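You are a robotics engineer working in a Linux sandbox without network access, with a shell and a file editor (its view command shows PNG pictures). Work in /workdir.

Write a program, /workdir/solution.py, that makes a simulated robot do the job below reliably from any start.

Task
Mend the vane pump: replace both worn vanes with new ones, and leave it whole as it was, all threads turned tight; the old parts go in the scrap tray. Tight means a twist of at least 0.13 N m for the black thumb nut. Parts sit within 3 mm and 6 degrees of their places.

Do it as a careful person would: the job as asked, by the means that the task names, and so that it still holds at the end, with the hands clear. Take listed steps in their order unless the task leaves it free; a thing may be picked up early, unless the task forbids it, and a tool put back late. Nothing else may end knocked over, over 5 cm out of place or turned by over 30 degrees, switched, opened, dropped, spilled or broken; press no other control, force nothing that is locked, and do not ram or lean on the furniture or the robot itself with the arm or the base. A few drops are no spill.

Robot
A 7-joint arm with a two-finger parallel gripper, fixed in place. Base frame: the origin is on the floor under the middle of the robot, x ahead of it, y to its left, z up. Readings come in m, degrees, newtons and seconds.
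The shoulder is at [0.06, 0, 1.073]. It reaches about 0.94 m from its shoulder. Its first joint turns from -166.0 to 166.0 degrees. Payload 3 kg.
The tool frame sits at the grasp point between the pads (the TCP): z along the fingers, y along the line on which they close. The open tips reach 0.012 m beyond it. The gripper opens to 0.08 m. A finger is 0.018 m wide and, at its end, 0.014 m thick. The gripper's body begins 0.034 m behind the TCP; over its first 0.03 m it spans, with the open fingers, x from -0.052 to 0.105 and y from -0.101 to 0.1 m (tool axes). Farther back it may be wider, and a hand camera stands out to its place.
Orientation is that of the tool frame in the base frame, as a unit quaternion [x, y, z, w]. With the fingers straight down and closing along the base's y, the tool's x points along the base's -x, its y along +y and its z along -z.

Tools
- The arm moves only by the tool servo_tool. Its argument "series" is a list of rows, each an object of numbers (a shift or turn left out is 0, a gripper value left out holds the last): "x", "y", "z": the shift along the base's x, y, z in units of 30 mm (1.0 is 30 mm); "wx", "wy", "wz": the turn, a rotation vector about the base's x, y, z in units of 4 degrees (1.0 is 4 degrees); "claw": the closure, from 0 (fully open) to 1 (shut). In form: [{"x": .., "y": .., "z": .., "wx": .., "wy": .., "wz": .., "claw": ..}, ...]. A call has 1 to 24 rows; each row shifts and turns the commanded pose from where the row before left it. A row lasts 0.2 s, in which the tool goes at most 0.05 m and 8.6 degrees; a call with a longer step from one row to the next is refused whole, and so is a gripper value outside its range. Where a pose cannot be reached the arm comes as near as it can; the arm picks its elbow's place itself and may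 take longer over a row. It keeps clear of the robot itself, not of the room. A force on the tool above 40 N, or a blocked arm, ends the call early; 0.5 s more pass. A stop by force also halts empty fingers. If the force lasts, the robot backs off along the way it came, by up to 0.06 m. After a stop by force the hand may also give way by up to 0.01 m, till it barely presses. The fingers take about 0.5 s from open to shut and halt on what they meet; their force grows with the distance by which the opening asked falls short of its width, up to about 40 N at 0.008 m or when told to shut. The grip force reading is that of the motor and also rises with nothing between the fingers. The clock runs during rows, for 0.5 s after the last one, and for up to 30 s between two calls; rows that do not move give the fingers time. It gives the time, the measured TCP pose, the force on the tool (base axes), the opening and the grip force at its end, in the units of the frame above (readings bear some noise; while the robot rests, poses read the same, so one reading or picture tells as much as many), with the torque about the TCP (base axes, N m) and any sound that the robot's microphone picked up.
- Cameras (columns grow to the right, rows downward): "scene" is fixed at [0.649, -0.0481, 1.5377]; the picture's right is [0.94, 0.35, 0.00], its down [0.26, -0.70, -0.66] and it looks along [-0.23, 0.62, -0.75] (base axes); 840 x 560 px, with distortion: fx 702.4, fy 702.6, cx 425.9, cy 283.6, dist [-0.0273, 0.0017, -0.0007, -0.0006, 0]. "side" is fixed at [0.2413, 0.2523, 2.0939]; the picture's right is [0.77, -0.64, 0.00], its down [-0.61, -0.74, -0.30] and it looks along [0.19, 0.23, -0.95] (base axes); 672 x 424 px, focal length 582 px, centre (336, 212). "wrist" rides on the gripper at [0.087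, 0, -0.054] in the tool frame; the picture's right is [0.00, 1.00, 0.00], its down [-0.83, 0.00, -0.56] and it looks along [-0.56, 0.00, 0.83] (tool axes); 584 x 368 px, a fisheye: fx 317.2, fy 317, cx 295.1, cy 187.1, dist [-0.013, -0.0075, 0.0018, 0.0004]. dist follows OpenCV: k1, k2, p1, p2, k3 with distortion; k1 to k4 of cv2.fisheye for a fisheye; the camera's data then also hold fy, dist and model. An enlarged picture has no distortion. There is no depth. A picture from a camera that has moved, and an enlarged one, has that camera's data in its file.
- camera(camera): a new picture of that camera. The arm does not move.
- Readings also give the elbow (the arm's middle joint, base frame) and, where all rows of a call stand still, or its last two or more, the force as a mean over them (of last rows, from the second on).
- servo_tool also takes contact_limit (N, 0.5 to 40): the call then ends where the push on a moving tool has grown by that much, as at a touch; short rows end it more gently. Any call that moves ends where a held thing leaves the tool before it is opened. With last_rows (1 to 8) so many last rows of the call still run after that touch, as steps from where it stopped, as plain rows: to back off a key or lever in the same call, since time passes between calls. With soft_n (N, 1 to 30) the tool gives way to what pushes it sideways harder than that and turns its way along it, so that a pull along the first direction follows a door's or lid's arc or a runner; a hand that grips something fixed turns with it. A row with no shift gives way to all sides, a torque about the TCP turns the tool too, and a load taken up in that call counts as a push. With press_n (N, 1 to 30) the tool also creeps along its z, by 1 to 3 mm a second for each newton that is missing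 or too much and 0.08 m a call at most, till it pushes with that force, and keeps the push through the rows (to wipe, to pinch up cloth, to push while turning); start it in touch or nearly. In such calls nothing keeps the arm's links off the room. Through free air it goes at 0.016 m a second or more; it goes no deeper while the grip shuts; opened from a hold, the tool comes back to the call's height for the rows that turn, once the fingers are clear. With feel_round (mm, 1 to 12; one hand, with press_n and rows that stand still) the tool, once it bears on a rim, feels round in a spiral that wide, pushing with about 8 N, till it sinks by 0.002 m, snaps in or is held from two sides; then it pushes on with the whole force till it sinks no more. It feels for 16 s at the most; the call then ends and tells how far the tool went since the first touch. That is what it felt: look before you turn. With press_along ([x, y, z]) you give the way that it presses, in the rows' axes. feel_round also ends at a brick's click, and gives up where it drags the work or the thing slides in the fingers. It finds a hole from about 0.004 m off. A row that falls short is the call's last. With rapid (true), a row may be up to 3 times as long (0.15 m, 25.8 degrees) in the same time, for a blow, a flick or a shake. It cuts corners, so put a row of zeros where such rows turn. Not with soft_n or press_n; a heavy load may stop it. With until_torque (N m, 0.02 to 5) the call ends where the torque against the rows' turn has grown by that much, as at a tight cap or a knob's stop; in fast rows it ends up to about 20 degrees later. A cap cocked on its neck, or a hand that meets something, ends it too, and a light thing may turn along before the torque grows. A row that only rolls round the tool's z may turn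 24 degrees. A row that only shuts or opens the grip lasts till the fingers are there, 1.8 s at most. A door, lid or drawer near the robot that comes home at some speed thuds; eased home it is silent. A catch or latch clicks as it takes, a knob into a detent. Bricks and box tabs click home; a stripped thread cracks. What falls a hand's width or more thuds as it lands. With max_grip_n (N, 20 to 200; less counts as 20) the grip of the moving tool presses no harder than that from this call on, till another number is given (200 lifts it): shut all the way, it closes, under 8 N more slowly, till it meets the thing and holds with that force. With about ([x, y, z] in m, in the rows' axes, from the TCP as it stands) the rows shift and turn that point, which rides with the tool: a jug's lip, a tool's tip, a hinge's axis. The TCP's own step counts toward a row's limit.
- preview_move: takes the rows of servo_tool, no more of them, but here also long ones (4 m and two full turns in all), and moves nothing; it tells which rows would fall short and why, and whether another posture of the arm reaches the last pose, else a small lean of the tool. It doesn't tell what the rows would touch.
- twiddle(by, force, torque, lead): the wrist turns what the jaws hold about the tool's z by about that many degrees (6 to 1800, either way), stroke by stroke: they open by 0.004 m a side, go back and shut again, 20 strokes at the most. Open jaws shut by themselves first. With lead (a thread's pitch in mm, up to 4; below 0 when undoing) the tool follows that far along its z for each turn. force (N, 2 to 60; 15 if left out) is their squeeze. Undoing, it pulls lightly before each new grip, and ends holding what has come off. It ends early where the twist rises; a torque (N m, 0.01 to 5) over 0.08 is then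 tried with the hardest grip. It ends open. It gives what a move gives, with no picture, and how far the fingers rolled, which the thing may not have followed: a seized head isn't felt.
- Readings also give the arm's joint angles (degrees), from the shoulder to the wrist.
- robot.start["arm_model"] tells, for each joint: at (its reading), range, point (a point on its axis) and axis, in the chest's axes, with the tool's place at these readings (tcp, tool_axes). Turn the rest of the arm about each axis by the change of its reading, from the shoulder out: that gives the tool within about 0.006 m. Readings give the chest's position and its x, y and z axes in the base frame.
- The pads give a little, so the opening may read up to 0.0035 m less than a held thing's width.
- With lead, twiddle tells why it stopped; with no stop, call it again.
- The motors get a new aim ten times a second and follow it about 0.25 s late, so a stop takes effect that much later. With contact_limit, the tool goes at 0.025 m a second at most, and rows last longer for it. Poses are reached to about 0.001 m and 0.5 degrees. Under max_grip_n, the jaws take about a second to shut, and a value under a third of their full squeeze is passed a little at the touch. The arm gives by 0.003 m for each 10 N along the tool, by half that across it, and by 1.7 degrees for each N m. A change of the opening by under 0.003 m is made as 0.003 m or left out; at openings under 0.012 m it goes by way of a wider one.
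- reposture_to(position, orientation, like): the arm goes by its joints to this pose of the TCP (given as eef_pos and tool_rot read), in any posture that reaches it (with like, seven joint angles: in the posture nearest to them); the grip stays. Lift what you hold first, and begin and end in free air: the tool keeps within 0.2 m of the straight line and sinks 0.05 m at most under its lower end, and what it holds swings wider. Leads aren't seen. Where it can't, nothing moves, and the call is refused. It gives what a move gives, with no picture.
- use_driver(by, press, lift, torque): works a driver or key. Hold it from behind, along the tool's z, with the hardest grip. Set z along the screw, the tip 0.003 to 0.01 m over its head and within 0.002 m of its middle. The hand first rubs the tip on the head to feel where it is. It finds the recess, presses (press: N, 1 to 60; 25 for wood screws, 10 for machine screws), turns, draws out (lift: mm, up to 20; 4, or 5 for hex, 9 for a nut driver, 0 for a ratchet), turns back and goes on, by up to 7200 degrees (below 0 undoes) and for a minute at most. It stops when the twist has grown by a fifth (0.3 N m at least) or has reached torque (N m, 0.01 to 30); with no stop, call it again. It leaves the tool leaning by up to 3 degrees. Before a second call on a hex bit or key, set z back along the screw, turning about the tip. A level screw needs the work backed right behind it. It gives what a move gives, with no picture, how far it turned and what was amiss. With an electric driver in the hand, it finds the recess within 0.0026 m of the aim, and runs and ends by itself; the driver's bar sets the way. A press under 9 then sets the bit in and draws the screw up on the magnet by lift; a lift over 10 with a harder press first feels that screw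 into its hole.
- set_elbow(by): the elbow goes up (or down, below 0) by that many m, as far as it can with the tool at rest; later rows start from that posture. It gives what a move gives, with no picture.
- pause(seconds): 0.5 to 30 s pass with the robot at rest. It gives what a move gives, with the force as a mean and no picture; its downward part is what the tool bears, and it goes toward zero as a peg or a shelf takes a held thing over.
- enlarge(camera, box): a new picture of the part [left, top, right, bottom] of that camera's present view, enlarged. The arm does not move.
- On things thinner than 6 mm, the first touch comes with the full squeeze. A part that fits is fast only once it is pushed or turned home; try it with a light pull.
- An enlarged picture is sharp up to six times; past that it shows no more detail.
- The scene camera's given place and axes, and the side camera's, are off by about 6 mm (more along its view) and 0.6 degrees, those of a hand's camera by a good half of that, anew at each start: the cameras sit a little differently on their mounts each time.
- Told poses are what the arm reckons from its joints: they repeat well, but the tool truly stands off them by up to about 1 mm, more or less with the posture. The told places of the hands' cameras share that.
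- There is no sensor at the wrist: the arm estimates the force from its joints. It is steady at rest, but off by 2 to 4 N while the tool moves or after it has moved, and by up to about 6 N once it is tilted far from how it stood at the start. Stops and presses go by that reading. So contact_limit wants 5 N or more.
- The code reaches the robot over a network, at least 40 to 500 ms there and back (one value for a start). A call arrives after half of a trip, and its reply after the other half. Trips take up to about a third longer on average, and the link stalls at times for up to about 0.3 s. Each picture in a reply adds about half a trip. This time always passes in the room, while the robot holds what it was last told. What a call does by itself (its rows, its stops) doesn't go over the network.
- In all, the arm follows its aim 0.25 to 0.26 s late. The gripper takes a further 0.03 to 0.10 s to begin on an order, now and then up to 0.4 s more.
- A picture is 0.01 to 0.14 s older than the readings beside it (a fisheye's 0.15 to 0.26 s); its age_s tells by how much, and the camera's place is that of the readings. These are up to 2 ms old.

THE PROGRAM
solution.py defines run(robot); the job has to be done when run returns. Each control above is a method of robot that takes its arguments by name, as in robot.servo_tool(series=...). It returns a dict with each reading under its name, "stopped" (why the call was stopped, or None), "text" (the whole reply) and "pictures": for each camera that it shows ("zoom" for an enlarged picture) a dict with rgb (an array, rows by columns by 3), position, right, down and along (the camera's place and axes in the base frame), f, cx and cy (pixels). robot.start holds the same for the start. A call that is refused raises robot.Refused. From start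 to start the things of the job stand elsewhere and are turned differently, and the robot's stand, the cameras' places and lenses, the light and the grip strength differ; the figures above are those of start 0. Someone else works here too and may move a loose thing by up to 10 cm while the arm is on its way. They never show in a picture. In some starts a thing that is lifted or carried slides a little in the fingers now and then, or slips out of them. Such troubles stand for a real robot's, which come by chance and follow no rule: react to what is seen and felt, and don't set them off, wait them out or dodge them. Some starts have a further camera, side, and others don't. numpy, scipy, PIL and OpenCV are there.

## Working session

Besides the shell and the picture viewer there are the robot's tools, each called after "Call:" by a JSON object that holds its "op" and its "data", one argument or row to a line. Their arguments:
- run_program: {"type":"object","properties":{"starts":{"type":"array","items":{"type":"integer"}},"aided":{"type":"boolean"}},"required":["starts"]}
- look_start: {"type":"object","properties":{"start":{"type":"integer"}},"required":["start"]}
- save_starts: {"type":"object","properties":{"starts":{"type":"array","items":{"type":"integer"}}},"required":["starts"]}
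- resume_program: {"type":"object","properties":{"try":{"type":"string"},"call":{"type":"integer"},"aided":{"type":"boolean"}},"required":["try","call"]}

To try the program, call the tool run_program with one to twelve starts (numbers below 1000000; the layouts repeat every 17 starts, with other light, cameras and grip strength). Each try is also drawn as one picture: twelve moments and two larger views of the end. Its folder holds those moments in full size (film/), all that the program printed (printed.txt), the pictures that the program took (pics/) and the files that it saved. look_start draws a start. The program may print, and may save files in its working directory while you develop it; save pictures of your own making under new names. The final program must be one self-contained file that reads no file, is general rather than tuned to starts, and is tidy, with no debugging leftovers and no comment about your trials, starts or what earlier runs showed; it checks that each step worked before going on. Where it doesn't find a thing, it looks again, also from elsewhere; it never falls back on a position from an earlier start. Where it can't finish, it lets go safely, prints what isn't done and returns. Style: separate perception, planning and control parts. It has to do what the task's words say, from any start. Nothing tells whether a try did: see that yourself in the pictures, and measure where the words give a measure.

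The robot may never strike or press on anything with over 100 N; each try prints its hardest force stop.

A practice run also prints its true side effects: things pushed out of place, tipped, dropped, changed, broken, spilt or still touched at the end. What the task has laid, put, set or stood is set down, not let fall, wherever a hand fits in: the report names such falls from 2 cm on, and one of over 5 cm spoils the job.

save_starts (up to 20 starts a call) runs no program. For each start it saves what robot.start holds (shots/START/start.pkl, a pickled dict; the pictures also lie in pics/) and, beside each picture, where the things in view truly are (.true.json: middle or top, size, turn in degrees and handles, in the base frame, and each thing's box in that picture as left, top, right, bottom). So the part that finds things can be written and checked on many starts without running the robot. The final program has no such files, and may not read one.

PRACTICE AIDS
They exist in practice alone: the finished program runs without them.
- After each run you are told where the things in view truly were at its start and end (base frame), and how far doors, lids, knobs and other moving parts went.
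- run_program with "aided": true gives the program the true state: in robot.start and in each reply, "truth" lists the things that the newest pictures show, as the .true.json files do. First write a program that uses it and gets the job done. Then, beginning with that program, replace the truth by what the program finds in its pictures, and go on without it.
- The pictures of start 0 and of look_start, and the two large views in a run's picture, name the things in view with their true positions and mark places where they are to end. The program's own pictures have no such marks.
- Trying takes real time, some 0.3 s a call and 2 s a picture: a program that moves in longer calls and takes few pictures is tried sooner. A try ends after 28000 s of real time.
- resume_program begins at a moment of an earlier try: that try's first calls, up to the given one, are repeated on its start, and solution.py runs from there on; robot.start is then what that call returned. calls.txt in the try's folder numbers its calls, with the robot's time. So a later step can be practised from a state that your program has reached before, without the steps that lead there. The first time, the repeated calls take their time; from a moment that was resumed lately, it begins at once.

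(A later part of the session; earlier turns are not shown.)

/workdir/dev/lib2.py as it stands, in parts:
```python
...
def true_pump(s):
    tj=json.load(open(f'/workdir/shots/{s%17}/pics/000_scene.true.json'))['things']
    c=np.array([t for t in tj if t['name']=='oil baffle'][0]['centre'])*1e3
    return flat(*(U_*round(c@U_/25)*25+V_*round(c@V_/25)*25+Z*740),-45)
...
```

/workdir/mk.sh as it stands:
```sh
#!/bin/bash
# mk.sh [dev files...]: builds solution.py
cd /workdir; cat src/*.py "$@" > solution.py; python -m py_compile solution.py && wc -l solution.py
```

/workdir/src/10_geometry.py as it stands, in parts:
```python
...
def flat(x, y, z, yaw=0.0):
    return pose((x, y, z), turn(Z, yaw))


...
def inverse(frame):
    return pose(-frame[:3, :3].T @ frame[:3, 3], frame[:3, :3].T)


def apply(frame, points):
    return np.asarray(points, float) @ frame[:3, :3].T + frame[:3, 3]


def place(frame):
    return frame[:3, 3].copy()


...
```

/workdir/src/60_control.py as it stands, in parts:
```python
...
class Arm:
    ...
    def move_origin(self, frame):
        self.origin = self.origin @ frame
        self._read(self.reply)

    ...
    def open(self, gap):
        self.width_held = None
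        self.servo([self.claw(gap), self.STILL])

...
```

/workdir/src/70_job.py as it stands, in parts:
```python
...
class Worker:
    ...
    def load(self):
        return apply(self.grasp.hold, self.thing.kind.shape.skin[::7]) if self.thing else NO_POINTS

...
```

```bash
cd /workdir && cat src/50_planning.py src/60_control.py
```

```text
# ======================================================================================
# Planning: where the hand goes to look, to take a thing and to put it down
# ======================================================================================

Posture = namedtuple("Posture", "wrist reach twist bend roll")
Grasp = namedtuple("Grasp", "tool hold width opening back cost fitting")

ROLL_MIDDLE = -45.0
TRAVEL_MARGIN, TRAVEL_FLOOR = 6.0, 32.0
HALF_TURN = flat(0, 0, 0, 180)
HAND_SWEEP = np.vstack([HAND_BODY] + [both_fingers(gap)[::2] for gap in (0, 27, 54, FULL_OPENING)])


def angle_about(axis, a, b):
    return float(np.degrees(np.arctan2(axis @ np.cross(a, b), a @ b)))


def tool_rotation(up, yaw):
    """The tool's axes when its direction up points upwards and its x axis is turned towards yaw."""
    down = fingers_down((0, 0, 0), 0)[:3, :3]
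    return turn(Z, yaw) @ swing(down @ up, Z) @ down


def pitched(degrees):
    """What is upwards, in the tool frame, when the hand leans so that its camera rises by that angle."""
    return turn(Y, -degrees) @ -Z


def backed_off(tool, distance):
    return tool @ pose(-Z * distance)


class Planner:
    """Chooses poses that the arm reaches with ease and at which the hand is clear of the bench's things."""

    UPPER_ARM, FOREARM, FOREARM_KINK, HAND_LENGTH, WRIST_OFFSET = 326.6, 392.8, 12.1, 207.0, 88.0

    def __init__(self, bench, shoulder):
        self.bench, self.shoulder = bench, shoulder

    def posture(self, tool):
        """The wrist's place, its distance from the shoulder and its three joint angles, with the elbow up."""
        along = tool[:3, 2]
        flange = place(tool) - self.HAND_LENGTH * along
        forearm = unit(flange - self.shoulder)
        for _ in range(3):
            inwards = unit(along * (forearm @ along) - forearm)
            wrist = flange + self.WRIST_OFFSET * inwards
            line = wrist - self.shoulder
            reach = np.linalg.norm(line)
            cosine = (self.FOREARM ** 2 + reach ** 2 - self.UPPER_ARM ** 2) / (2 * self.FOREARM * reach)
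            hinge = unit(np.cross(Z, line))
            forearm = turn(hinge, np.degrees(np.arccos(min(cosine, 1.0))) + self.FOREARM_KINK) @ unit(line)
        roll = ROLL_MIDDLE + wrap(angle_about(along, inwards, tool[:3, 0]) - ROLL_MIDDLE)
        return Posture(wrist, reach, angle_about(forearm, hinge, unit(np.cross(forearm, along))),
                       angle_between(forearm, along), roll)

    def strain(self, tool):
        """How awkward a pose is for the arm; infinite where it is out of reach."""
        posture = self.posture(tool)
        excess = np.array([(posture.reach - 650) / 58, (abs(posture.twist) - 60) / 50, (28 - posture.bend) / 20,
                           (abs(posture.roll - ROLL_MIDDLE) - 100) / 52])
        return np.inf if excess.max() > 1 else float(np.sum(np.maximum(excess, 0) ** 2))

    def yaw_for_roll(self, position, roll):
        return heading(position - self.shoulder) + 180.0 - roll

    def lift_needed(self, relief, tool, gap):
        """How far the hand would have to rise to stand just clear."""
        body = np.vstack([apply(tool, HAND_BODY), self.posture(tool).wrist + WRIST_BALL])
        return max(relief.depth(apply(tool, both_fingers(gap))) + 0.7, relief.depth(body, grown=True) + 1.5)

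    @staticmethod
    def raised(relief, tool, load=NO_POINTS, margin=TRAVEL_MARGIN):
        """The pose, raised as far as it takes for the hand, however far open, and its load to move about freely."""
        points = apply(tool, np.vstack([HAND_SWEEP, load]))
        return shifted(tool, Z * max(0.0, relief.depth(points, grown=True) + margin, TRAVEL_FLOOR - points[:, 2].min()))

    def route(self, relief, start, target, load):
        """Poses that lead from start to target over all that stands between, no higher than needed."""
        ends = []
        for tool in (start, target):
            lean = Rotation.from_matrix(swing(-Z, tool[:3, 2]))
            roll = self.posture(tool).roll
            yaw = heading(lean.inv().apply(tool[:3, 0]))
            yaw += 360.0 * round((self.yaw_for_roll(place(tool), roll) - yaw) / 360.0)
            ends.append(np.array([*place(tool), *lean.as_rotvec(degrees=True), yaw]))
        change = ends[1] - ends[0]
        count = int(max(np.linalg.norm(change[:2]) / 25, np.linalg.norm(change[3:]) / 8)) + 2
        poses = np.array([self.raised(relief, nudge(v[:6]) @ fingers_down((0, 0, 0), v[6]), load)
                          for v in np.linspace(*ends, count)])
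        heights = np.pad(poses[:, 2, 3], 1)
        heights = np.max([heights[:-2], heights[1:-1], heights[2:]], axis=0)
        poses[:, 2, 3] = np.minimum(np.maximum.accumulate(heights), np.maximum.accumulate(heights[::-1])[::-1])
        return [poses[0], *poses, poses[-1], target]

    def viewpoints(self, relief, start, target, distance, count, load):
        """Poses near the present one from which the hand camera sees the target from different sides."""
        options = []
        for yaw, pitch in product(range(0, 360, 20), (0, -15, 15, -30, 30)):
            tool = pose(rotation=tool_rotation(pitched(pitch), yaw))
            sight = tool[:3, :3] @ CAMERA_AXIS
            tool = shifted(tool, target - distance * sight - tool[:3, :3] @ CAMERA_PLACE)
            strain = self.strain(tool)
            if np.isfinite(strain):
                rise = self.raised(relief, tool, load, 25.0)[2, 3] - tool[2, 3]
                hidden = relief.depth(target - np.arange(20.0, distance, 3.0)[:, None] * sight) > 0
                options.append((shifted(tool, Z * rise), sight, strain + abs(pitch) / 25 + rise / 15 + 3 * hidden))
        chosen = []
        while options and len(chosen) < count:
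            roll = self.posture(chosen[-1] if chosen else start).roll
            tool, sight, _ = min(options, key=lambda o: o[2] + abs(self.posture(o[0]).roll - roll) / 90)
            chosen.append(tool)
            options = [option for option in options if angle_between(option[1], sight) > 35]
        return chosen

    def fitting_grasps(self, thing):
        """The grasps with which the thing can go straight to its place in the pump, best first."""
        frame, width = thing.kind.grip
        return self._grasps(thing, [(alike @ frame @ flip, width) for alike in thing.kind.alike
                                    for flip in (np.eye(4), HALF_TURN)], fitting=True)

    def any_grasps(self, thing):
        """All the ways of picking the thing up as it lies, best first."""
        frames = {}
        for (point, axis, width), alike, degrees in product(thing.kind.pinches, thing.kind.alike, range(0, 360, 5)):
            for closing in (axis, -axis):
                along = turn(axis, degrees) @ np.roll(axis, 1)
                frame = alike @ pose(point - 3.0 * along, np.column_stack([np.cross(closing, along), closing, along]))
                if (thing.pose @ frame)[2, 2] < -0.45:
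                    frames[tuple(np.round(frame, 2).ravel() + 0.0)] = frame, width
        grasps = self.fitting_grasps(thing) + self._grasps(thing, frames.values(), fitting=False)
        return sorted(grasps, key=lambda grasp: grasp.cost)

    def _grasps(self, thing, frames, fitting):
        around, with_thing = self.bench.relief(thing), self.bench.relief()
        shape, grasps = thing.kind.shape, []
        for frame, width in frames:
            tool = thing.pose @ frame
            cost = self.strain(tool) + angle_between(tool[:3, 2], -Z) / 60 + (not fitting)
            if tool[2, 2] > -0.45 or not np.isfinite(cost):
                continue
            for slack in (10.0, 5.0, 2.5):
                opening = min(width + 2 * slack, FULL_OPENING)
                lift = max(0.0, self.lift_needed(around, tool, opening))
                if lift > (2.5 if fitting else 10.0):
                    continue
                clear = shifted(tool, Z * lift)
                hold = inverse(clear) @ thing.pose
                area = min(np.sum(shape.distance(apply(inverse(hold), PAD + Y * side * (width / 2 - 0.7))) < 0)
                           for side in (-1, 1))
                hand = apply(inverse(hold), np.vstack([both_fingers(opening), HAND_BODY]))
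                hand = hand[np.linalg.norm(hand, axis=1) < shape.radius + 2]
                if area < 5 or (shape.distance(hand) < 1.0).any():
                    continue
                back = next((distance for distance in (0.0, 10.0, 20.0, 35.0)
                             if self.lift_needed(with_thing, backed_off(clear, distance), opening) < 0.1), None)
                if back is not None:
                    lever = np.hypot(hold[0, 3], hold[1, 3]) * shape.radius / 1000
                    grasps.append(Grasp(clear, hold, width, opening, back,
                                        cost + 2.5 / slack + 12.0 / area + lever, fitting))
                    break
        return sorted(grasps, key=lambda grasp: grasp.cost)

    def to_seat(self, thing, seat):
        """The best grasp that takes the thing straight to its seat, and its pose there; None if there is none."""
        options = []
        for grasp, alike in product(self.fitting_grasps(thing), thing.kind.alike):
            tool = seat @ alike @ inverse(grasp.hold)
            outer = thing.kind.round or (place(tool) - place(seat))[0] * seat[0, 3] > -1
            if tool[2, 2] < -0.9 and outer:
                options.append((grasp.cost + self.strain(tool) + abs(heading(tool[:3, 0])) / 90, grasp, seat @ alike))
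        cost, grasp, goal = min(options, key=lambda option: option[0], default=(np.inf, None, None))
        return (grasp, goal) if np.isfinite(cost) else None

    def mat_spots(self, thing):
        """Roomy places on the mat within easy reach, with their costs, best first."""
        free = self.bench.mat & (self.bench.relief(thing).close == 0)
        spots = Relief.grid(16).reshape(-1, 3)
        room = cv2.distanceTransform(free.astype(np.uint8), cv2.DIST_L2, 5)[Relief.cells(spots)]
        room = room - max(thing.kind.shape.radius, thing.kind.grip[1] / 2 + 25)
        from_pump, from_robot = [np.linalg.norm((spots - point)[:, :2], axis=1) for point in (0.0, self.shoulder)]
        costs = (from_pump / 150 + np.maximum(175 - from_pump, 0) / 10 + np.maximum(25 - room, 0) / 10
                 + np.maximum(np.abs(from_robot - 600) - 100, 0) / 25)
        return [(spots[i], costs[i]) for i in np.argsort(costs) if room[i] > 3][:30]

    def tray_spots(self, tray):
        return [(apply(tray.pose, (x, y, TRAY_FLOOR - 12)), np.hypot(abs(x) - 20, y) / 30)
                for x in (-35, -20, 0, 20, 35) for y in (-15, 0, 15)]

    def best_put(self, thing, options, spots):
        """Of options (cost, grasp, upward direction in the tool frame), the cheapest that can set the thing on a spot.

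        Gives the grasp and the tool's pose there, or None.
        """
        relief, best, best_cost = self.bench.relief(thing), None, np.inf
        for option_cost, grasp, up in sorted(options, key=lambda option: option[0]):
            if option_cost + min((cost for _, cost in spots), default=np.inf) >= best_cost:
                break
            load = apply(grasp.hold, thing.kind.shape.skin[::7])
            lowest = (apply(grasp.hold, thing.kind.shape.hull) @ up).min()
            if (np.vstack([HAND_BODY, both_fingers(grasp.opening)]) @ up).min() < lowest - 1.5:
                continue
            for yaw in range(0, 360, 30):
                rotation = tool_rotation(up, yaw)
                offset = (rotation @ place(grasp.hold)) * [1, 1, 0] + Z * lowest
                turn_cost = abs(wrap(yaw - heading(grasp.tool[:3, 0]))) / 180
                for spot, spot_cost in spots:
                    cost, tool = option_cost + turn_cost + spot_cost, pose(spot - offset, rotation)
                    if cost < best_cost:
                        cost += self.strain(tool)
                    if cost < best_cost and relief.depth(apply(tool, load), grown=True) < 1.0:
                        lift = max(0.0, self.lift_needed(relief, tool, grasp.opening))
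                        if lift < 2.5 and cost + lift / 2 < best_cost:
                            best, best_cost = (grasp, tool), cost + lift / 2
        return best

    def to_mat(self, thing, grasps):
        """A grasp and a pose on the mat that leave the thing upright, or else as nearly so as the hand's lean allows."""
        options = []
        for grasp in grasps:
            top = max((grasp.hold[:3, :3] @ alike[:3, 2] for alike in thing.kind.alike), key=lambda v: -v[2])
            lean = angle_between(top, -Z)
            for left in np.append(np.arange(0.0, lean, 6.0), lean):
                up = turn(unit(np.cross(top, -Z)), left) @ top
                falls_back = 6.0 * (left > thing.kind.steady)
                options.append((grasp.cost + falls_back + left / 30 + (lean - left) / 60, grasp, up))
        return self.best_put(thing, options, self.mat_spots(thing))

    def to_tray(self, thing, grasps, tray):
        options = [(grasp.cost + abs(pitch) / 15, grasp._replace(opening=min(grasp.opening, grasp.width + 10)),
                    pitched(pitch)) for grasp in grasps for pitch in (0, -12, 12, -24, 24, 36)]
        return self.best_put(thing, options, self.tray_spots(tray))


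# ======================================================================================
# Control: moving the arm, gripping and taking pictures
# ======================================================================================

class Trouble(Exception):
    """A step did not go as planned."""


class Arm:
    """The robot's tools, in terms of poses in the work frame."""

    STILL = {"x": 0.0}

    def __init__(self, robot):
        self.robot = robot
        self.origin, self.camera_error = np.eye(4), np.eye(4)
        self.lens = robot.start["pictures"]["wrist"]
        self.width_held = None
        self._read(robot.start)

    def _read(self, reply):
        self.reply = reply
        tool = pose(1000.0 * np.array(reply["eef_pos"]), Rotation.from_quat(reply["tool_rot"]).as_matrix())
        self.tool, self.gap = inverse(self.origin) @ tool, 1000.0 * reply["finger_gap"]
        self.joints = np.array(reply["joint angles"])

    @property
    def shoulder(self):
        offset = np.array(self.robot.start["arm_model"]["point"][1]) @ np.array(self.robot.start["chest axes"])
        return apply(inverse(self.origin), 1000.0 * (np.array(self.robot.start["chest position"]) + offset))

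    def move_origin(self, frame):
        self.origin = self.origin @ frame
        self._read(self.reply)

    def row(self, shift=(0, 0, 0), rotation=(0, 0, 0)):
        values = np.concatenate([self.origin[:3, :3] @ shift / 30.0, self.origin[:3, :3] @ rotation / 4.0])
        return dict(zip(("x", "y", "z", "wx", "wy", "wz"), map(float, values)))

    def rows(self, start, target, step):
        shift, rotation = difference(target, start)
        count = 1 + int(max(np.linalg.norm(shift) / step, np.linalg.norm(rotation) / 8.4))
        return [self.row(shift / count, rotation / count)] * count

    @staticmethod
    def claw(gap):
        return {"claw": float(1.0 - gap / FULL_OPENING)}

    def servo(self, rows, **options):
        """Runs the rows and tells why they were stopped, if they were. A lost load is a trouble."""
        for first in range(0, len(rows), 24):
            self._read(self.robot.servo_tool(series=rows[first:first + 24], **options))
            stopped = self.reply["stopped"]
            if self.width_held and ("left the tool" in (stopped or "") or not self.holds(self.width_held)):
                self.width_held = None
                raise Trouble("it slipped out of the fingers")
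            if stopped:
                return stopped
        return None

    def holds(self, width):
        return max(width - 5.0, 0.4 * width) < self.gap < width + 3.0

    def error(self, target):
        return [np.linalg.norm(part) for part in difference(target, self.tool)]

    def follow(self, poses, gap=None):
        """Moves through free air along the poses."""
        rows = [row for start, end in zip([self.tool, *poses], poses) for row in self.rows(start, end, 30.0)]
        if gap is not None and abs(gap - self.gap) > 1:
            risen = len(self.rows(self.tool, poses[0], 30.0))
            rows.insert(risen + 1, self.claw(gap))
        stopped = self.servo(rows + [self.STILL])
        if stopped or max(self.error(poses[-1])) > 5:
            raise Trouble(f"the arm did not get there ({stopped or 'out of reach'})")

    def settle(self, target):
        """Takes out what is left of the error after a move."""
        for _ in range(4):
            shift, rotation = difference(target, self.tool)
            if (np.abs(shift) < [0.4, 0.4, 0.6]).all() and np.linalg.norm(rotation) < 0.4:
                break
            self.servo(self.rows(np.eye(4), nudge(0.75 * np.concatenate([shift, rotation])), 30.0))

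    def feel_to(self, target, limit, step=4.0):
        """Moves straight towards the target till something pushes back; tells whether something did."""
        return bool(self.servo(self.rows(self.tool, target, step), contact_limit=limit))

    def feel_round(self, width, force):
        self.servo([self.STILL] * 4, press_n=force, feel_round=width)

    def grip(self, force):
        self.servo([self.claw(0)] + [self.STILL] * 2, max_grip_n=force)

    def open(self, gap):
        self.width_held = None
        self.servo([self.claw(gap), self.STILL])

    def roll_rows(self, degrees, rise=0.0):
        count = int(np.ceil(abs(degrees) / 24.0))
        return [self.row(Z * rise / count, Z * degrees / count)] * count

    def twist(self, degrees, count):
        """The mean torque about the vertical over so many small turns."""
        torques = []
        for _ in range(count):
            if self.servo(self.roll_rows(degrees)):
                raise Trouble("the hand was stopped while it turned")
            torques.append(self.reply["ft_torque"][2])
        return float(np.mean(torques))

    def reposture(self, target, posture):
        """Goes to the pose with the elbow up."""
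        tool = self.origin @ target
        azimuth = heading(self.origin[:3, :3] @ (posture.wrist - self.shoulder))
        self._read(self.robot.reposture_to(
            position=(place(tool) / 1000.0).tolist(), orientation=Rotation.from_matrix(tool[:3, :3]).as_quat().tolist(),
            like=[azimuth, 30.0, 0.0, 100.0, posture.twist, posture.bend, posture.roll]))

    def fixed_view(self, camera):
        picture = self.robot.camera(camera=camera)["pictures"][camera]
        return View(picture, inverse(self.origin) @ camera_pose(picture))

    def view(self, target=None, radius=None):
        """A picture from the hand camera: of the ball of that radius around the target, or of all that it sees."""
        size = np.array(self.lens["rgb"].shape[1::-1])
        low, high = np.zeros(2), size
        if target is not None:
            sight = apply(inverse(self.tool), target) - CAMERA_PLACE
            aside = unit(np.array([sight @ Y, sight @ np.cross(CAMERA_AXIS, Y)]))
            middle = aside * self.lens["f"] * np.radians(angle_between(sight, CAMERA_AXIS))
            half = np.clip(self.lens["f"] * radius / np.linalg.norm(sight), 60, size.min() / 2)
            middle = np.clip(middle + [self.lens["cx"], self.lens["cy"]], half, size - half)
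            low, high = middle - half, middle + half
        picture = self.robot.enlarge(camera="wrist", box=[int(v) for v in (*low, *high)])["pictures"]["zoom"]
        view = View(picture, inverse(self.origin) @ camera_pose(picture) @ self.camera_error)
        view.fingers = apply(self.tool, both_fingers(self.gap, FINGER_SKIN))
        return view
```

```bash
cd /workdir && cat src/70_job.py
```

```text
# ======================================================================================
# Skills: looking, carrying and turning, each with its checks
# ======================================================================================

class Worker:
    """Puts perception, planning and control together."""

    SURE_SCORE, FAIR_SCORE = 0.6, 0.42
    GRIP_FORCE, NUT_GRIP_FORCE, HARDEST_GRIP = 30, 25, 200
    STROKE, NUT_OPENING, PITCH = 264.0, 32.0, 1.0

    def __init__(self, robot):
        self.arm, self.bench = Arm(robot), Bench()
        self.thing = self.grasp = None

    @property
    def planner(self):
        return Planner(self.bench, self.arm.shoulder)

    @property
    def load(self):
        return apply(self.grasp.hold, self.thing.kind.shape.skin[::7]) if self.thing else NO_POINTS

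    # ---- Moving about

    def hover(self, tool):
        return self.planner.raised(self.bench.relief(self.thing), tool, self.load)

    def travel(self, target, gap=None):
        self.arm.follow(self.planner.route(self.bench.relief(self.thing), self.arm.tool, target, self.load), gap)

    def rise(self):
        """Lifts the hand straight up till it is clear; tells whether it got there."""
        return not self.arm.feel_to(self.hover(shifted(self.arm.tool, 5 * Z)), 20, 5.0)

    def above_pump(self, height, roll=ROLL_MIDDLE):
        return fingers_down(height * Z, self.planner.yaw_for_roll(np.zeros(3), roll))

    def straighten_arm(self):
        """Brings the elbow back up, high above the bench, if it has wandered to one side."""
        if abs(self.arm.joints[2]) > 25 or abs(self.arm.joints[4]) > 70:
            self.arm.follow([pose([*place(self.arm.tool)[:2], 260.0], self.arm.tool[:3, :3])])
            target = self.above_pump(260.0)
            self.arm.reposture(target, self.planner.posture(target))

    # ---- Looking

    def distant_views(self):
        """Views of the whole bench: those of the start, then new ones with the arm swung aside."""
        arm = self.arm
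        for name, picture in arm.robot.start["pictures"].items():
            if name != "wrist":
                yield View(picture, inverse(arm.origin) @ camera_pose(picture))
        for degrees in (-25, -25, 75):
            pivot, tool = pose(arm.shoulder), shifted(arm.tool, Z * (arm.shoulder - place(arm.tool))[2])
            arm.follow([pivot @ flat(0, 0, 0, degrees * share) @ inverse(pivot) @ tool for share in (0, 0.3, 0.6, 1)])
            yield arm.fixed_view("scene")
            yield arm.view()

    def find_pump(self):
        """Sets the work frame on the pump and calibrates the hand camera on it."""
        arm = self.arm
        for view in self.distant_views():
            guess, value = spot_pump(view, arm.shoulder[2] + np.arange(-520, -120, 20))
            if value < self.FAIR_SCORE:
                continue
            arm.move_origin(guess)
            self.travel(self.above_pump(max(arm.tool[2, 3], 280.0), 90), FULL_OPENING)
            views = []
            for roll in (90, 0, -90, -180):
                self.travel(self.above_pump(150.0, roll))
                views.append(arm.view(25 * Z, 105))
            pump, error = calibrate(views, np.eye(4))
            for view in views:
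                view.frame = view.frame @ error
            if min(score(WHOLE_PUMP, [view], pump) for view in views) > self.SURE_SCORE:
                arm.move_origin(pump)
                excess = self.feel_baffle_height()
                arm.move_origin(pose(excess * Z))
                arm.camera_error = error @ pose(excess * views[0].frame[2, :3])
                return
        raise Trouble("the pump is not to be seen")

    def feel_baffle_height(self):
        """How much higher than expected the shut fingertips meet the baffle's top."""
        touching = BAFFLE_Z + 7 + 12
        self.travel(self.above_pump(touching + 22), 0.0)
        heights = [np.inf]
        while self.arm.feel_to(self.above_pump(touching - 14), 6, 2.0) and len(heights) < 5:
            heights.append(self.arm.tool[2, 3])
            self.arm.follow([self.above_pump(heights[-1] + 4)])
            if abs(heights[-1] - heights[-2]) < 0.6:
                self.arm.follow([self.above_pump(touching + 30)])
                return np.mean(heights[-2:]) - touching
        raise Trouble("the baffle's top is not to be felt")

    def survey(self):
        """Three wide views of the bench from high up."""
        views, shoulder = [], self.arm.shoulder * [1, 1, 0]
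        for degrees in (-22, 0, 22):
            spot = shoulder + turn(Z, degrees) @ (50 * unit(shoulder) - shoulder) + 290 * Z
            self.travel(pose(spot, tool_rotation(pitched(15), self.planner.yaw_for_roll(spot, 0))), FULL_OPENING)
            views.append(self.arm.view())
        return views

    def look(self, target, radius):
        """Views of a place from two sides."""
        views, relief = [], self.bench.relief(self.thing)
        for tool in self.planner.viewpoints(relief, self.arm.tool, target, max(150, 2 * radius), 2, self.load):
            self.travel(tool, None if self.thing else FULL_OPENING)
            views.append(self.arm.view(target, radius))
        return views

    def ready_for(self, thing, views):
        """Tells the views what may hide the thing."""
        surface = self.bench.surface(thing)
        for view in views:
            view.hide_behind(np.vstack([surface, view.fingers]))
        return views

    def inspect(self, thing, guess):
        """The thing's pose near a guess, and its score, from a close look."""
        views = self.ready_for(thing, self.look(place(guess), thing.kind.shape.radius + 25))
        if not views:
            return guess, 0.0
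        best = self.bench.fit(thing.kind, views, guess)
        if best[1] < self.SURE_SCORE + 0.1:
            found = self.bench.search(thing, views, place(guess), 25, 2, [guess, best[0]])
            best = max([best, *found], key=lambda pair: pair[1])
        return best

    def guesses(self, thing, views):
        """Poses at which the thing may be: where it was, then ever further afield."""
        def seen_in(zone_views, centre, radius):
            found = self.bench.search(thing, self.ready_for(thing, zone_views), centre, radius, 2) if zone_views else []
            return [frame for frame, value in found if value > 0.3]

        if views:
            yield from seen_in(views, np.zeros(3), 420)
        last = np.zeros(3) if thing.pose is None else place(thing.pose) * [1, 1, 0]
        if thing.pose is not None:
            yield thing.pose
            yield from seen_in(self.look(last + 20 * Z, 135), last, 135)
        zones = [np.array([x, y, 0.0]) for x in (-300, -100, 100, 300) for y in (-130, 70)]
        for centre in sorted(zones, key=lambda zone: np.linalg.norm(zone - last)):
            yield from seen_in(self.look(centre, 135), centre, 135)

    def locate(self, thing, views=()):
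        """Makes sure of where the thing is."""
        if thing.sure:
            return
        best, best_score = None, 0.0
        for looks, guess in enumerate(self.guesses(thing, views)):
            frame, value = self.inspect(thing, guess)
            if value > best_score:
                best, best_score = frame, value
            if best_score > max(self.SURE_SCORE - 0.05 * looks, self.FAIR_SCORE):
                break
        if best_score < self.FAIR_SCORE:
            raise Trouble(f"the {thing.kind.name} is not to be seen")
        thing.pose, thing.sure = best, True

    # ---- Carrying

    def pick(self, thing, grasp):
        arm, before = self.arm, backed_off(grasp.tool, grasp.back)
        hover = self.hover(before)
        self.travel(hover, grasp.opening)
        arm.settle(hover)
        thing.sure = False
        touched = (grasp.back > 0 and arm.feel_to(before, 8)) or arm.feel_to(grasp.tool, 8)
        if touched and arm.error(grasp.tool)[0] > 3:
            raise Trouble("something is in the way of the fingers")
        if not touched:
            arm.settle(grasp.tool)
        off = place(inverse(arm.tool) @ grasp.tool) * [1, 0, 1]
        arm.grip(self.GRIP_FORCE)
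        if not arm.holds(grasp.width):
            arm.open(grasp.opening)
            raise Trouble("the fingers missed it")
        self.thing, self.grasp, arm.width_held = thing, grasp._replace(hold=shifted(grasp.hold, off)), grasp.width
        start = arm.tool
        if not self.rise():
            arm.feel_to(start, 8)
            self.release()
            raise Trouble("it does not come free")

    def release(self):
        thing, grasp = self.thing, self.grasp
        thing.pose, self.thing, self.grasp = self.arm.tool @ grasp.hold, None, None
        self.arm.open(grasp.opening)
        self.rise()

    def put(self, tool):
        """Sets the held thing down where the tool's pose brings it."""
        arm = self.arm
        self.travel(self.hover(tool))
        if not arm.feel_to(shifted(tool, 6 * Z), 7):
            arm.feel_to(shifted(tool, -6 * Z), 6, 2.0)
        if arm.tool[2, 3] > tool[2, 3] + 10:
            self.bench.mat[Relief.cells(apply(tool, self.load))] = False
            raise Trouble("something lies where it was to be put")
        self.release()

    def check_hold(self):
        """Looks at the held thing and takes note if it has slid in the fingers."""
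        kind, hold, tool = self.thing.kind, self.grasp.hold, self.arm.tool
        view = self.arm.view(place(tool @ hold), kind.shape.radius + 20)
        view.frame = inverse(tool) @ view.frame
        view.hide_behind(apply(inverse(tool), view.fingers))
        slides = np.random.default_rng(0).normal(size=(3000, 6)) * [4, 0, 4, 0, 5, 0]
        slid = climb(kind, [view], jitter(np.array([hold] * 3000), slides), [1, 0, 1, 0, 1, 0], 1, 2.0)[0]
        kept, slid = [refine(kind, [view], frame, [1, 0.3, 1, 0.2, 1, 0.5], (1, 0.7, 0.5)) for frame in (hold, slid)]
        if score(kind, [view], slid) > max(score(kind, [view], kept) + 0.08, self.FAIR_SCORE):
            self.grasp = self.grasp._replace(hold=slid)

    def insert(self, goal):
        """Lowers the held thing on to its studs or into its slot, feeling round wherever it catches."""
        arm, light = self.arm, self.thing.kind.shape.radius < 20
        self.travel(self.hover(goal @ inverse(self.grasp.hold)))
        self.check_hold()
        target = goal @ inverse(self.grasp.hold)
        hover = self.hover(target)
        arm.settle(hover)

        def height():
            return arm.tool[2, 3] - target[2, 3]

        for width in (2, 3, 3, 4, 5):
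            arm.feel_to(shifted(arm.tool, -Z * (height() + 2.5)), *((6, 2.0) if light else (8, 3.0)))
            caught = height()
            if caught < 1.5:
                break
            arm.feel_round(width, 6 if light else 8)
            if height() < 1.5 or (caught < 4.5 and height() > caught - 0.5):
                break
        if height() > 4.5:
            raise Trouble("it does not go in")
        self.release()

    def recover(self):
        """Gets the hand empty and clear after a trouble."""
        arm = self.arm
        try:
            if self.thing and arm.width_held:
                self.rise()
                plan = self.planner.to_mat(self.thing, [self.grasp._replace(tool=arm.tool)])
                if plan:
                    self.put(plan[1])
        except Trouble:
            pass
        try:
            if self.thing and arm.width_held:
                arm.feel_to(shifted(arm.tool, -Z * arm.tool[2, 3]), 8)
        except Trouble:
            pass
        if self.thing:
            self.release()
        else:
            self.rise()

    # ---- Turning a nut

    def stroke_start(self, nut, way):
        """Brings the open fingers round the nut, with the wrist wound back for a stroke that way (1 undoes)."""
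        spot = np.array([np.sign(nut.pose[0, 3]) * STUD_X, 0.0, NUT_Z + (15.0 if way > 0 else 16.2)])
        start = fingers_down(spot, self.planner.yaw_for_roll(spot, ROLL_MIDDLE + way * self.STROKE / 2))
        hover = self.hover(start)
        self.travel(hover, self.NUT_OPENING + 4)
        self.arm.settle(hover)
        nut.sure = False
        if self.arm.feel_to(start, 8):
            raise Trouble("something is in the way of the fingers")
        self.arm.settle(start)
        return start

    def strokes(self, start, turns):
        """Turns the nut between the fingers by at least so many turns (above 0 undoes), following its thread."""
        arm, way = self.arm, np.sign(turns)
        for stroke in range(int(np.ceil(abs(turns) * 360 / self.STROKE))):
            press = 1.2 if way < 0 and stroke < 2 else 0.0
            force = self.HARDEST_GRIP if way > 0 and stroke == 0 else self.NUT_GRIP_FORCE
            lead = way * self.PITCH * self.STROKE / 360
            forth = arm.rows(arm.tool, start, 30.0) + [arm.claw(0), arm.row(-press * Z)]
            stopped = arm.servo(forth + arm.roll_rows(way * self.STROKE, lead), max_grip_n=force)
            held = arm.holds(NUT.grip[1])
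            if stopped or not held:
                arm.open(self.NUT_OPENING)
                raise Trouble(stopped or "the nut is not between the fingers")
            if arm.servo([arm.claw(self.NUT_OPENING)] + arm.roll_rows(-way * self.STROKE, press - lead)):
                raise Trouble("the hand was stopped while it turned")

    def tighten(self, start):
        """Turns the nut on with the hardest grip, in which it slips once tight, and gives the torque that this takes."""
        arm, degrees, count = self.arm, -6.0, 12
        arm.settle(start)
        idle = arm.twist(degrees, count)
        arm.servo(arm.roll_rows(-degrees * (count + 4)))
        arm.grip(self.HARDEST_GRIP)
        arm.twist(4 * degrees, 1)
        loaded = arm.twist(degrees, count)
        arm.open(self.NUT_OPENING)
        return loaded - idle


# ======================================================================================
# The job: a list of steps, each repeated till its result is seen
# ======================================================================================

class Job(Worker):
    """Each step looks at how things stand, and either finds its work done (True) or takes it further."""

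    ROUNDS = 12
    NUT_TRAVEL, TIGHT, VANE_X = 6.3, 0.15, 12.85

    def __init__(self, robot):
        super().__init__(robot)
        self.nut_seats = [flat(side * STUD_X, 0, NUT_Z) for side in (1, -1)]
        self.vane_seats = [flat(side * self.VANE_X, ROTOR_Y, VANE_Z) for side in (1, -1)]
        self.part_seats = [pose(height * Z) for height in (RING_Z, COVER_Z, BAFFLE_Z)]
        self.nuts = [Thing(NUT, seat) for seat in self.nut_seats]
        self.worn = [Thing(WORN_VANE, seat) for seat in self.vane_seats]
        self.parts = [Thing(kind, seat) for kind, seat in zip((RING, COVER, BAFFLE), self.part_seats)]
        self.tray, self.rack, self.new = Thing(TRAY), Thing(RACK), [Thing(NEW_VANE), Thing(NEW_VANE)]
        self.torques = {}

    def steps(self):
        yield "find the pump", self.meet_pump, ()
        yield "find the scrap tray and the new vanes", self.take_stock, ()
        for nut, seat in zip(self.nuts, self.nut_seats):
            yield "take a thumb nut off", self.take_off_nut, (nut, seat)
        for part in reversed(self.parts):
            yield f"take the {part.kind.name} off", self.take_off, (part,)
        for vane in self.worn:
            yield "put a worn vane in the scrap tray", self.scrap, (vane,)
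        for vane, seat in zip(self.new, self.vane_seats):
            yield "put a new vane in the rotor", self.fit_vane, (vane, seat)
        yield "push the new vanes home", self.close_vanes, ()
        for part, seat in zip(self.parts, self.part_seats):
            yield f"put the {part.kind.name} back", self.fit, (part, seat)
        for nut, seat in zip(self.nuts, self.nut_seats):
            yield "screw a thumb nut on tight", self.screw_on, (nut, seat)
        for vane in self.worn:
            yield "see that a worn vane is still in the scrap tray", self.check_scrap, (vane,)
        yield "see that the pump is whole", self.check_pump, ()

    def run(self):
        steps = list(self.steps())
        while steps and self.achieve(*steps[0]):
            steps.pop(0)
        try:
            self.arm.follow([shifted(self.arm.tool, Z * max(0.0, 220 - self.arm.tool[2, 3]))], FULL_OPENING)
        except Trouble as trouble:
            print(f"The hand did not get clear: {trouble}.")
        print("Not done: " + "; ".join(name for name, _, _ in steps) + "." if steps else "The pump is mended.")

    def achieve(self, name, step, arguments):
        for _ in range(self.ROUNDS):
            try:
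                self.straighten_arm()
                if step(*arguments):
                    return True
            except (Trouble, self.arm.robot.Refused) as trouble:
                print(f"Trouble in the step '{name}': {trouble}.")
                self.recover()
        return False

    def meet_pump(self):
        self.find_pump()
        self.bench.things = [Thing(BASE, np.eye(4)), *self.nuts, *self.worn, *self.parts, self.tray, self.rack, *self.new]
        return True

    def take_stock(self):
        views = self.survey()
        self.bench.map_ground(self.ready_for(None, views), self.arm.shoulder)
        self.locate(self.tray, views)
        self.locate(self.rack, views)
        self.bench.map_ground(self.ready_for(None, views), self.arm.shoulder)
        close = self.look(place(self.rack.pose), RACK.shape.radius + 15)
        for vane in self.new:
            found = self.bench.search(vane, self.ready_for(vane, close), place(self.rack.pose), 50, 1)
            vane.pose = found[0][0] if found and found[0][1] > self.FAIR_SCORE else self.rack.pose
        return True

    def move_to_mat(self, thing):
        plan = self.planner.to_mat(thing, self.planner.fitting_grasps(thing)) if self.is_seated(thing) else None
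        plan = plan or self.planner.to_mat(thing, self.planner.any_grasps(thing))
        if not plan:
            thing.sure = False
            raise Trouble(f"the {thing.kind.name} cannot be taken as it lies")
        self.pick(thing, plan[0])
        self.put(plan[1])

    @staticmethod
    def is_seated(thing):
        return thing.pose[2, 2] > 0.99

    @staticmethod
    def on_pump(thing):
        return (np.abs(apply(thing.pose, thing.kind.shape.hull)[:, :2]) < 78).all(axis=1).any()

    def take_off(self, thing):
        self.locate(thing)
        if self.on_pump(thing):
            self.move_to_mat(thing)
        thing.sure = False
        return True

    def take_off_nut(self, nut, seat):
        self.locate(nut)
        if nut.is_at(seat, [3, 3, self.NUT_TRAVEL + 2], 10):
            turns = (NUT_Z + self.NUT_TRAVEL - nut.pose[2, 3]) / self.PITCH
            self.strokes(self.stroke_start(nut, 1), max(turns, 0) + 0.8)
            nut.pose, nut.sure = shifted(seat, self.NUT_TRAVEL * Z), True
            self.rise()
        return self.take_off(nut)

    def in_tray(self, vane):
        points = apply(inverse(self.tray.pose) @ vane.pose, vane.kind.shape.hull)
        return (np.abs(points[:, :2]) < [64, 49]).all() and points[:, 2].min() < 0

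    def scrap(self, vane):
        self.locate(vane)
        self.tray.sure = False
        self.locate(self.tray)
        if self.in_tray(vane):
            return True
        plan = (self.planner.to_tray(vane, self.planner.fitting_grasps(vane), self.tray)
                or self.planner.to_tray(vane, self.planner.any_grasps(vane), self.tray))
        if not plan:
            self.move_to_mat(vane)
            return False
        self.pick(vane, plan[0]._replace(opening=plan[0].opening))
        self.put(plan[1])
        return False

    def check_scrap(self, vane):
        vane.sure = False
        return self.scrap(vane)

    def fit(self, thing, seat, play=(3, 3, 2)):
        self.locate(thing)
        if thing.is_at(seat, play, 5):
            thing.pose = seat
            return True
        plan = self.planner.to_seat(thing, seat)
        if plan:
            self.pick(thing, plan[0])
            self.insert(plan[1])
        else:
            self.move_to_mat(thing)
        return False

    def fit_vane(self, vane, seat):
        return self.fit(vane, shifted(seat, 1.3 * np.sign(seat[0, 3]) * X), (7, 2, 2.5))

    def close_vanes(self):
        """Pinches both vanes towards the shaft, so that the ring goes over them."""
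        arm = self.arm
        tool = min((fingers_down((0, ROTOR_Y - 4.5, 43), yaw) for yaw in (-90, 90)), key=self.planner.strain)
        self.travel(self.hover(tool), 64.0)
        if arm.feel_to(tool, 8):
            raise Trouble("something is in the way of the fingers")
        arm.grip(20)
        span = arm.gap
        arm.open(56.0)
        self.rise()
        for vane, seat in zip(self.new, self.vane_seats):
            vane.pose = seat
        return 40.5 < span < 43.8

    def screw_on(self, nut, seat):
        self.locate(nut)
        if not nut.is_at(seat, [3, 3, self.NUT_TRAVEL + 2], 8):
            self.fit(nut, shifted(seat, self.NUT_TRAVEL * Z))
            return False
        left = nut.pose[2, 3] - NUT_Z
        if left < 1.3 and self.torques.get(nut, 0) > self.TIGHT:
            nut.pose = seat
            return True
        start = self.stroke_start(nut, -1)
        self.strokes(start, -(max(left, 0) / self.PITCH + 1.2))
        self.torques[nut] = self.tighten(start)
        print(f"A thumb nut takes {self.torques[nut]:.2f} N m.")
        nut.pose = seat
        self.rise()
        return False

    def check_pump(self):
        views = self.look(30 * Z, 100)
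        return bool(views) and score(WHOLE_PUMP, views, refine(WHOLE_PUMP, views, np.eye(4), [1] * 6)) > self.SURE_SCORE


def run(robot):
    Job(robot).run()
```

```bash
cd /workdir && cat dev/trace2.py dev/lib2.py dev/shots.py
```

```text
# ---- development wrapper
import pickle as _pk, os as _os, sys as _sys, time as _time, traceback as _tb, functools as _ft
_J = [None]
def _p(T):
    if T is None: return None
    return f"{np.round(place(T),1).tolist()} h={heading(T[:3,0]):.0f} z={np.round(T[:3,2],2).tolist()}"
class _Trace:
    def __init__(s, robot):
        s.r = robot; s.start = robot.start; s.Refused = robot.Refused; s.last = robot.start; s.n = 0; s.tag = ''; s.k = 0; s.truth = None
        _os.makedirs('shots', exist_ok=True)
    def __getattr__(s, name):
        def call(**kw):
            o = getattr(s.r, name)(**kw); s.n += 1; j = _J[0]
            if 'eef_pos' in o:
                s.last = o
                extra = [l for l in o['text'].split('\n') if not l.startswith(('t:','chest','elbow','eef','tool_rot','contact_f','mean f','ft_t','stops so','finger_gap','grasp_f','joint'))]
                opt = {k: v for k, v in kw.items() if k not in ('series', 'position', 'orientation', 'like')}
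                T = inverse(j.arm.origin) @ pose(1e3*np.array(o['eef_pos']), Rotation.from_quat(o['tool_rot']).as_matrix())
                print(f"    #{s.n} {name[:6]}{len(kw.get('series',''))} t={o['t']} {_p(T)} F={o['contact_force']} T={o['ft_torque'][2]} gap={o['finger_gap']*1e3:.1f} q={[int(x) for x in o['joint angles']]}", opt or '', ' '.join(extra)[:200])
            for cam, pic in o.get('pictures', {}).items():
                p = dict(pic); p['rgb'] = cv2.imencode('.png', p['rgb'])[1]
                if o.get('truth') is not None: s.truth = o['truth']
                _pk.dump(dict(name=s.tag, pic=p, tool=j.arm.tool, gap=j.arm.gap, origin=j.arm.origin, error=j.arm.camera_error, truth=o.get('truth'), call=s.n, shoulder=j.arm.shoulder,
                              things=[(t.kind.name, t.pose) for t in j.bench.things], held=j.thing and (j.thing.kind.name, j.grasp.hold)), open(f'shots/{s.k:03d}.pkl', 'wb'))
                print(f"    #{s.n} picture {s.k} {s.tag} {kw}"); s.k += 1
            return o
        return call
def _truth(kind, T):
    j = _J[0]; L = [t for t in (j.arm.robot.truth or []) if kind.name in t['name']]
    if not L or T is None: return ''
    P = [apply(inverse(j.arm.origin), 1e3*np.array(t.get('centre', t.get('top')))) for t in L]; i = int(np.argmin([np.linalg.norm(p - place(T)) for p in P]))
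    return f"TRUE err {np.round(place(T)-P[i],1).tolist()} yaw {L[i]['yaw']-heading(j.arm.origin[:3,0]):.0f} tilt {L[i].get('tilt')}"
def _wrap(cls, name, before=None, after=None):
    f = getattr(cls, name)
    def g(s, *a, **k):
        if before: before(s, *a, **k)
        t = _time.process_time(); r = f(s, *a, **k)
        if after: after(s, r, _time.process_time() - t, *a, **k)
        return r
    setattr(cls, name, g)
def _tag(s, t): s.arm.robot.tag = t
_wrap(Job, 'achieve', lambda s, n, *a: print(f" STEP {n} t={s.arm.reply['t']} #{s.arm.robot.n}"))
_wrap(Worker, 'find_pump', lambda s: _tag(s, 'pump'), lambda s, r, t: print('  ORIGIN', np.round(place(s.arm.origin) @ turn(Z, -45), 2), round(heading(s.arm.origin[:3, 0]), 2), 'camera', *difference(s.arm.camera_error, np.eye(4))))
_wrap(Worker, 'feel_baffle_height', None, lambda s, r, t: print('  EXCESS', r))
_wrap(Worker, 'survey', lambda s: _tag(s, 'survey'))
_wrap(Worker, 'locate', lambda s, th, *a: _tag(s, 'find ' + th.kind.name))
_wrap(Worker, 'inspect', lambda s, th, g: _tag(s, 'inspect ' + th.kind.name), lambda s, r, t, th, g: (print(f"  INSPECT {th.kind.name} {r[1]:.2f} {_p(r[0])} {_truth(th.kind, r[0])} cpu {t:.1f} pic {s.arm.robot.k-1}"), _tag(s, 'find ' + th.kind.name)))
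_wrap(Bench, 'search', None, lambda s, r, t, th, v, c, rad, *a: print(f"  SEARCH {th.kind.name} r{rad} {[(np.round(place(f)).tolist(), round(x, 2)) for f, x in r]} cpu {t:.1f} pic {_J[0].arm.robot.k-1}"))
_wrap(Worker, 'pick', lambda s, th, g: print(f"  PICK {th.kind.name} {_p(g.tool)} w={g.width} o={g.opening} back={g.back} cost={g.cost:.1f} fit={g.fitting}"))
_wrap(Worker, 'put', lambda s, T: print(f"  PUT {_p(T)} thing {_p(T @ s.grasp.hold)}"))
_wrap(Worker, 'check_hold', lambda s: (_tag(s, 'hold ' + s.thing.kind.name), setattr(s, '_h', s.grasp.hold)), lambda s, r, t: print('  HOLD', *difference(s.grasp.hold, s._h), _truth(s.thing.kind, s.arm.tool @ s.grasp.hold), 'pic', s.arm.robot.k-1))
_wrap(Worker, 'release', lambda s: print(f"  RELEASE {_p(s.arm.tool @ s.grasp.hold)}"))
_wrap(Arm, 'feel_round', lambda s, *a: print(f"  FEEL from {_p(s.tool)}"), lambda s, r, t, *a: print(f"  FEEL to {_p(s.tool)}"))
for _n in ('to_mat', 'any_grasps', 'to_tray'): _wrap(Planner, _n, None, lambda s, r, t, *a, n=_n: t > 3 and print(f'  SLOW {n} {t:.1f}'))
def run(robot):
    np.set_printoptions(suppress=True, linewidth=200, precision=2)
    out = _sys.stdout; _sys.stdout = open('log.txt', 'w', buffering=1)
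    try:
        _J[0] = j = Job(_Trace(robot)); globals().get('_main', Job.run)(j)
    except Exception: print('CRASH', _tb.format_exc().replace('\n', '\n ')); 
    finally:
        _sys.stdout.close(); _sys.stdout = out
        print(''.join([l[:110].rstrip() + '\n' for l in open('log.txt') if l[:1] not in ' #'][-3:]), end='')
import sys,pickle,json,glob,time
for f in sorted(glob.glob('/workdir/src/*.py')): exec(compile(open(f).read(),f,'exec'))
sys.path.insert(0,'/workdir/dev'); from shots import load,montage
np.set_printoptions(suppress=True,linewidth=200,precision=2)
U_=np.array([.70711,-.70711,0]); V_=np.array([.70711,.70711,0])
def true_pump(s):
    tj=json.load(open(f'/workdir/shots/{s%17}/pics/000_scene.true.json'))['things']
    c=np.array([t for t in tj if t['name']=='oil baffle'][0]['centre'])*1e3
    return flat(*(U_*round(c@U_/25)*25+V_*round(c@V_/25)*25+Z*740),-45)
def draw(rgb,view,items,scale=1):
    im=cv2.resize(np.ascontiguousarray(rgb[...,::-1]),None,fx=scale,fy=scale,interpolation=cv2.INTER_CUBIC)
    for k,(kind,T) in enumerate(items):
        L=inverse(view.frame)@T; p=apply(L,kind.shape.edges(place(inverse(L)))[:,:3]); p=p[view.visible(p)[2]]
        for q in view.project(p): cv2.circle(im,tuple(int(round(x)) for x in ((q+.5)*scale-.5)*8),8,[(0,0,255),(255,0,255),(0,255,0)][k%3],-1,cv2.LINE_AA,3)
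    return im
import sys,pickle,cv2,numpy as np,re,glob
def load(run,pat='.',ks=None):
    out=[]
    for f in sorted(glob.glob(f'/workdir/runs/{run}/shots/*.pkl')):
        k=int(f.split('/')[-1][:-4])
        if ks is not None and k not in ks: continue
        e=pickle.load(open(f,'rb'))
        if re.search(pat,e['name']):
            e['pic']['rgb']=cv2.imdecode(e['pic']['rgb'],1); e['k']=k; out.append(e)
    return out
def montage(ims,cols,size,names=None,out='/workdir/tmp/a.png'):
    R=[]
    for k,i in enumerate(ims):
        s=size/max(i.shape[:2]); i=cv2.resize(np.ascontiguousarray(i),None,fx=s,fy=s,interpolation=cv2.INTER_AREA if s<1 else cv2.INTER_CUBIC)
        if names: cv2.putText(i,names[k],(4,14),0,.5,(0,255,255),1)
        R.append(i)
    h=max(i.shape[0] for i in R); w=max(i.shape[1] for i in R)
    R=[cv2.copyMakeBorder(i,0,h-i.shape[0],0,w-i.shape[1],cv2.BORDER_CONSTANT) for i in R]
    while len(R)%cols: R.append(np.zeros_like(R[0]))
    cv2.imwrite(out,np.vstack([np.hstack(R[k:k+cols]) for k in range(0,len(R),cols)]))
if __name__=='__main__':
    pat=sys.argv[2]; L=load(sys.argv[1],'.',[int(x) for x in pat.split(',')]) if pat[0].isdigit() else load(sys.argv[1],pat)
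    montage([e['pic']['rgb'][...,::-1] for e in L],int(sys.argv[3]),int(sys.argv[4]),[f"{e['k']} {e['name']}" for e in L])
```

```bash
cd /workdir && ./mk.sh dev/trace2.py && cat shots/0/pics/000_scene.true.json | head -c 3000; echo; cat > dev/plan0.py <<'EOF'
exec(open('/workdir/dev/lib2.py').read())
def setup(s):
    P=true_pump(s); tj=json.load(open(f'/workdir/shots/{s}/pics/000_scene.true.json'))['things']
    st=pickle.load(open(f'/workdir/shots/{s}/start.pkl','rb'))
    class R: start=st
    j=Job(R); j.arm.move_origin(P)
    def loc(t): return flat(*apply(inverse(P),1e3*np.array(t.get('centre',t.get('top')))),t['yaw']+45)
    tr=[t for t in tj if 'tray' in t['name']][0]; rk=[t for t in tj if 'rack' in t['name'] or 'holder' in t['name']]
    nv=[t for t in tj if 'new' in t['name'] and 'vane' in t['name']]
    return j,tj,loc
if __name__=='__main__':
    j,tj,loc=setup(0)
    for t in tj: print(t['name'],place(loc(t)),t['yaw'],t['size'])
    print(j.arm.shoulder)
EOF
python dev/plan0.py
```

```text
1713 solution.py
{"time_s": 0.0, "things": [{"name": "stator ring", "centre": [0.477, 0.548, 0.771], "size": [0.102, 0.059, 0.03], "yaw": -45.0, "tilt": 0, "foot_top_z": [0.756, 0.786], "box": [433, 304, 479, 343]}, {"name": "end cover", "centre": [0.477, 0.548, 0.795], "size": [0.102, 0.059, 0.018], "yaw": -45.0, "tilt": 0, "foot_top_z": [0.786, 0.804], "box": [434, 288, 480, 330]}, {"name": "oil baffle", "centre": [0.477, 0.548, 0.801], "size": [0.102, 0.046, 0.014], "yaw": -45.0, "tilt": 0, "foot_top_z": [0.794, 0.808], "box": [435, 275, 480, 327]}, {"name": "new vane", "centre": [0.72, 0.404, 0.759], "size": [0.017, 0.004, 0.029], "yaw": -45.0, "tilt": 0, "foot_top_z": [0.744, 0.773], "box": [600, 445, 614, 467]}, {"name": "new vane", "centre": [0.757, 0.367, 0.759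], "size": [0.017, 0.004, 0.029], "yaw": -45.0, "tilt": 0, "foot_top_z": [0.744, 0.773], "box": [624, 481, 639, 504]}, {"name": "black thumb nut", "centre": [0.447, 0.578, 0.808], "size": [0.022, 0.022, 0.024], "yaw": -45.0, "tilt": 0, "foot_top_z": [0.796, 0.82], "box": [436, 260, 452, 281]}, {"name": "black thumb nut", "centre": [0.507, 0.518, 0.808], "size": [0.022, 0.022, 0.024], "yaw": -45.0, "tilt": 0, "foot_top_z": [0.796, 0.82], "box": [463, 303, 480, 324]}, {"name": "scrap tray", "top": [0.322, 0.787, 0.744], "size": [0.124, 0.094], "yaw": -13.0}]}
stator ring [-0.2  -0.22 31.  ] -45.0 [0.102, 0.059, 0.03]
end cover [-0.2  -0.22 55.  ] -45.0 [0.102, 0.059, 0.018]
oil baffle [-0.2  -0.22 61.  ] -45.0 [0.102, 0.046, 0.014]
new vane [273.45  69.78  19.  ] -45.0 [0.017, 0.004, 0.029]
new vane [325.77  69.78  19.  ] -45.0 [0.017, 0.004, 0.029]
black thumb nut [-42.63  -0.22  68.  ] -45.0 [0.022, 0.022, 0.024]
black thumb nut [42.22 -0.22 68.  ] -45.0 [0.022, 0.022, 0.024]
scrap tray [-278.8    59.18    4.  ] -13.0 [0.124, 0.094]
[  92.49 -682.5   332.9 ]
```

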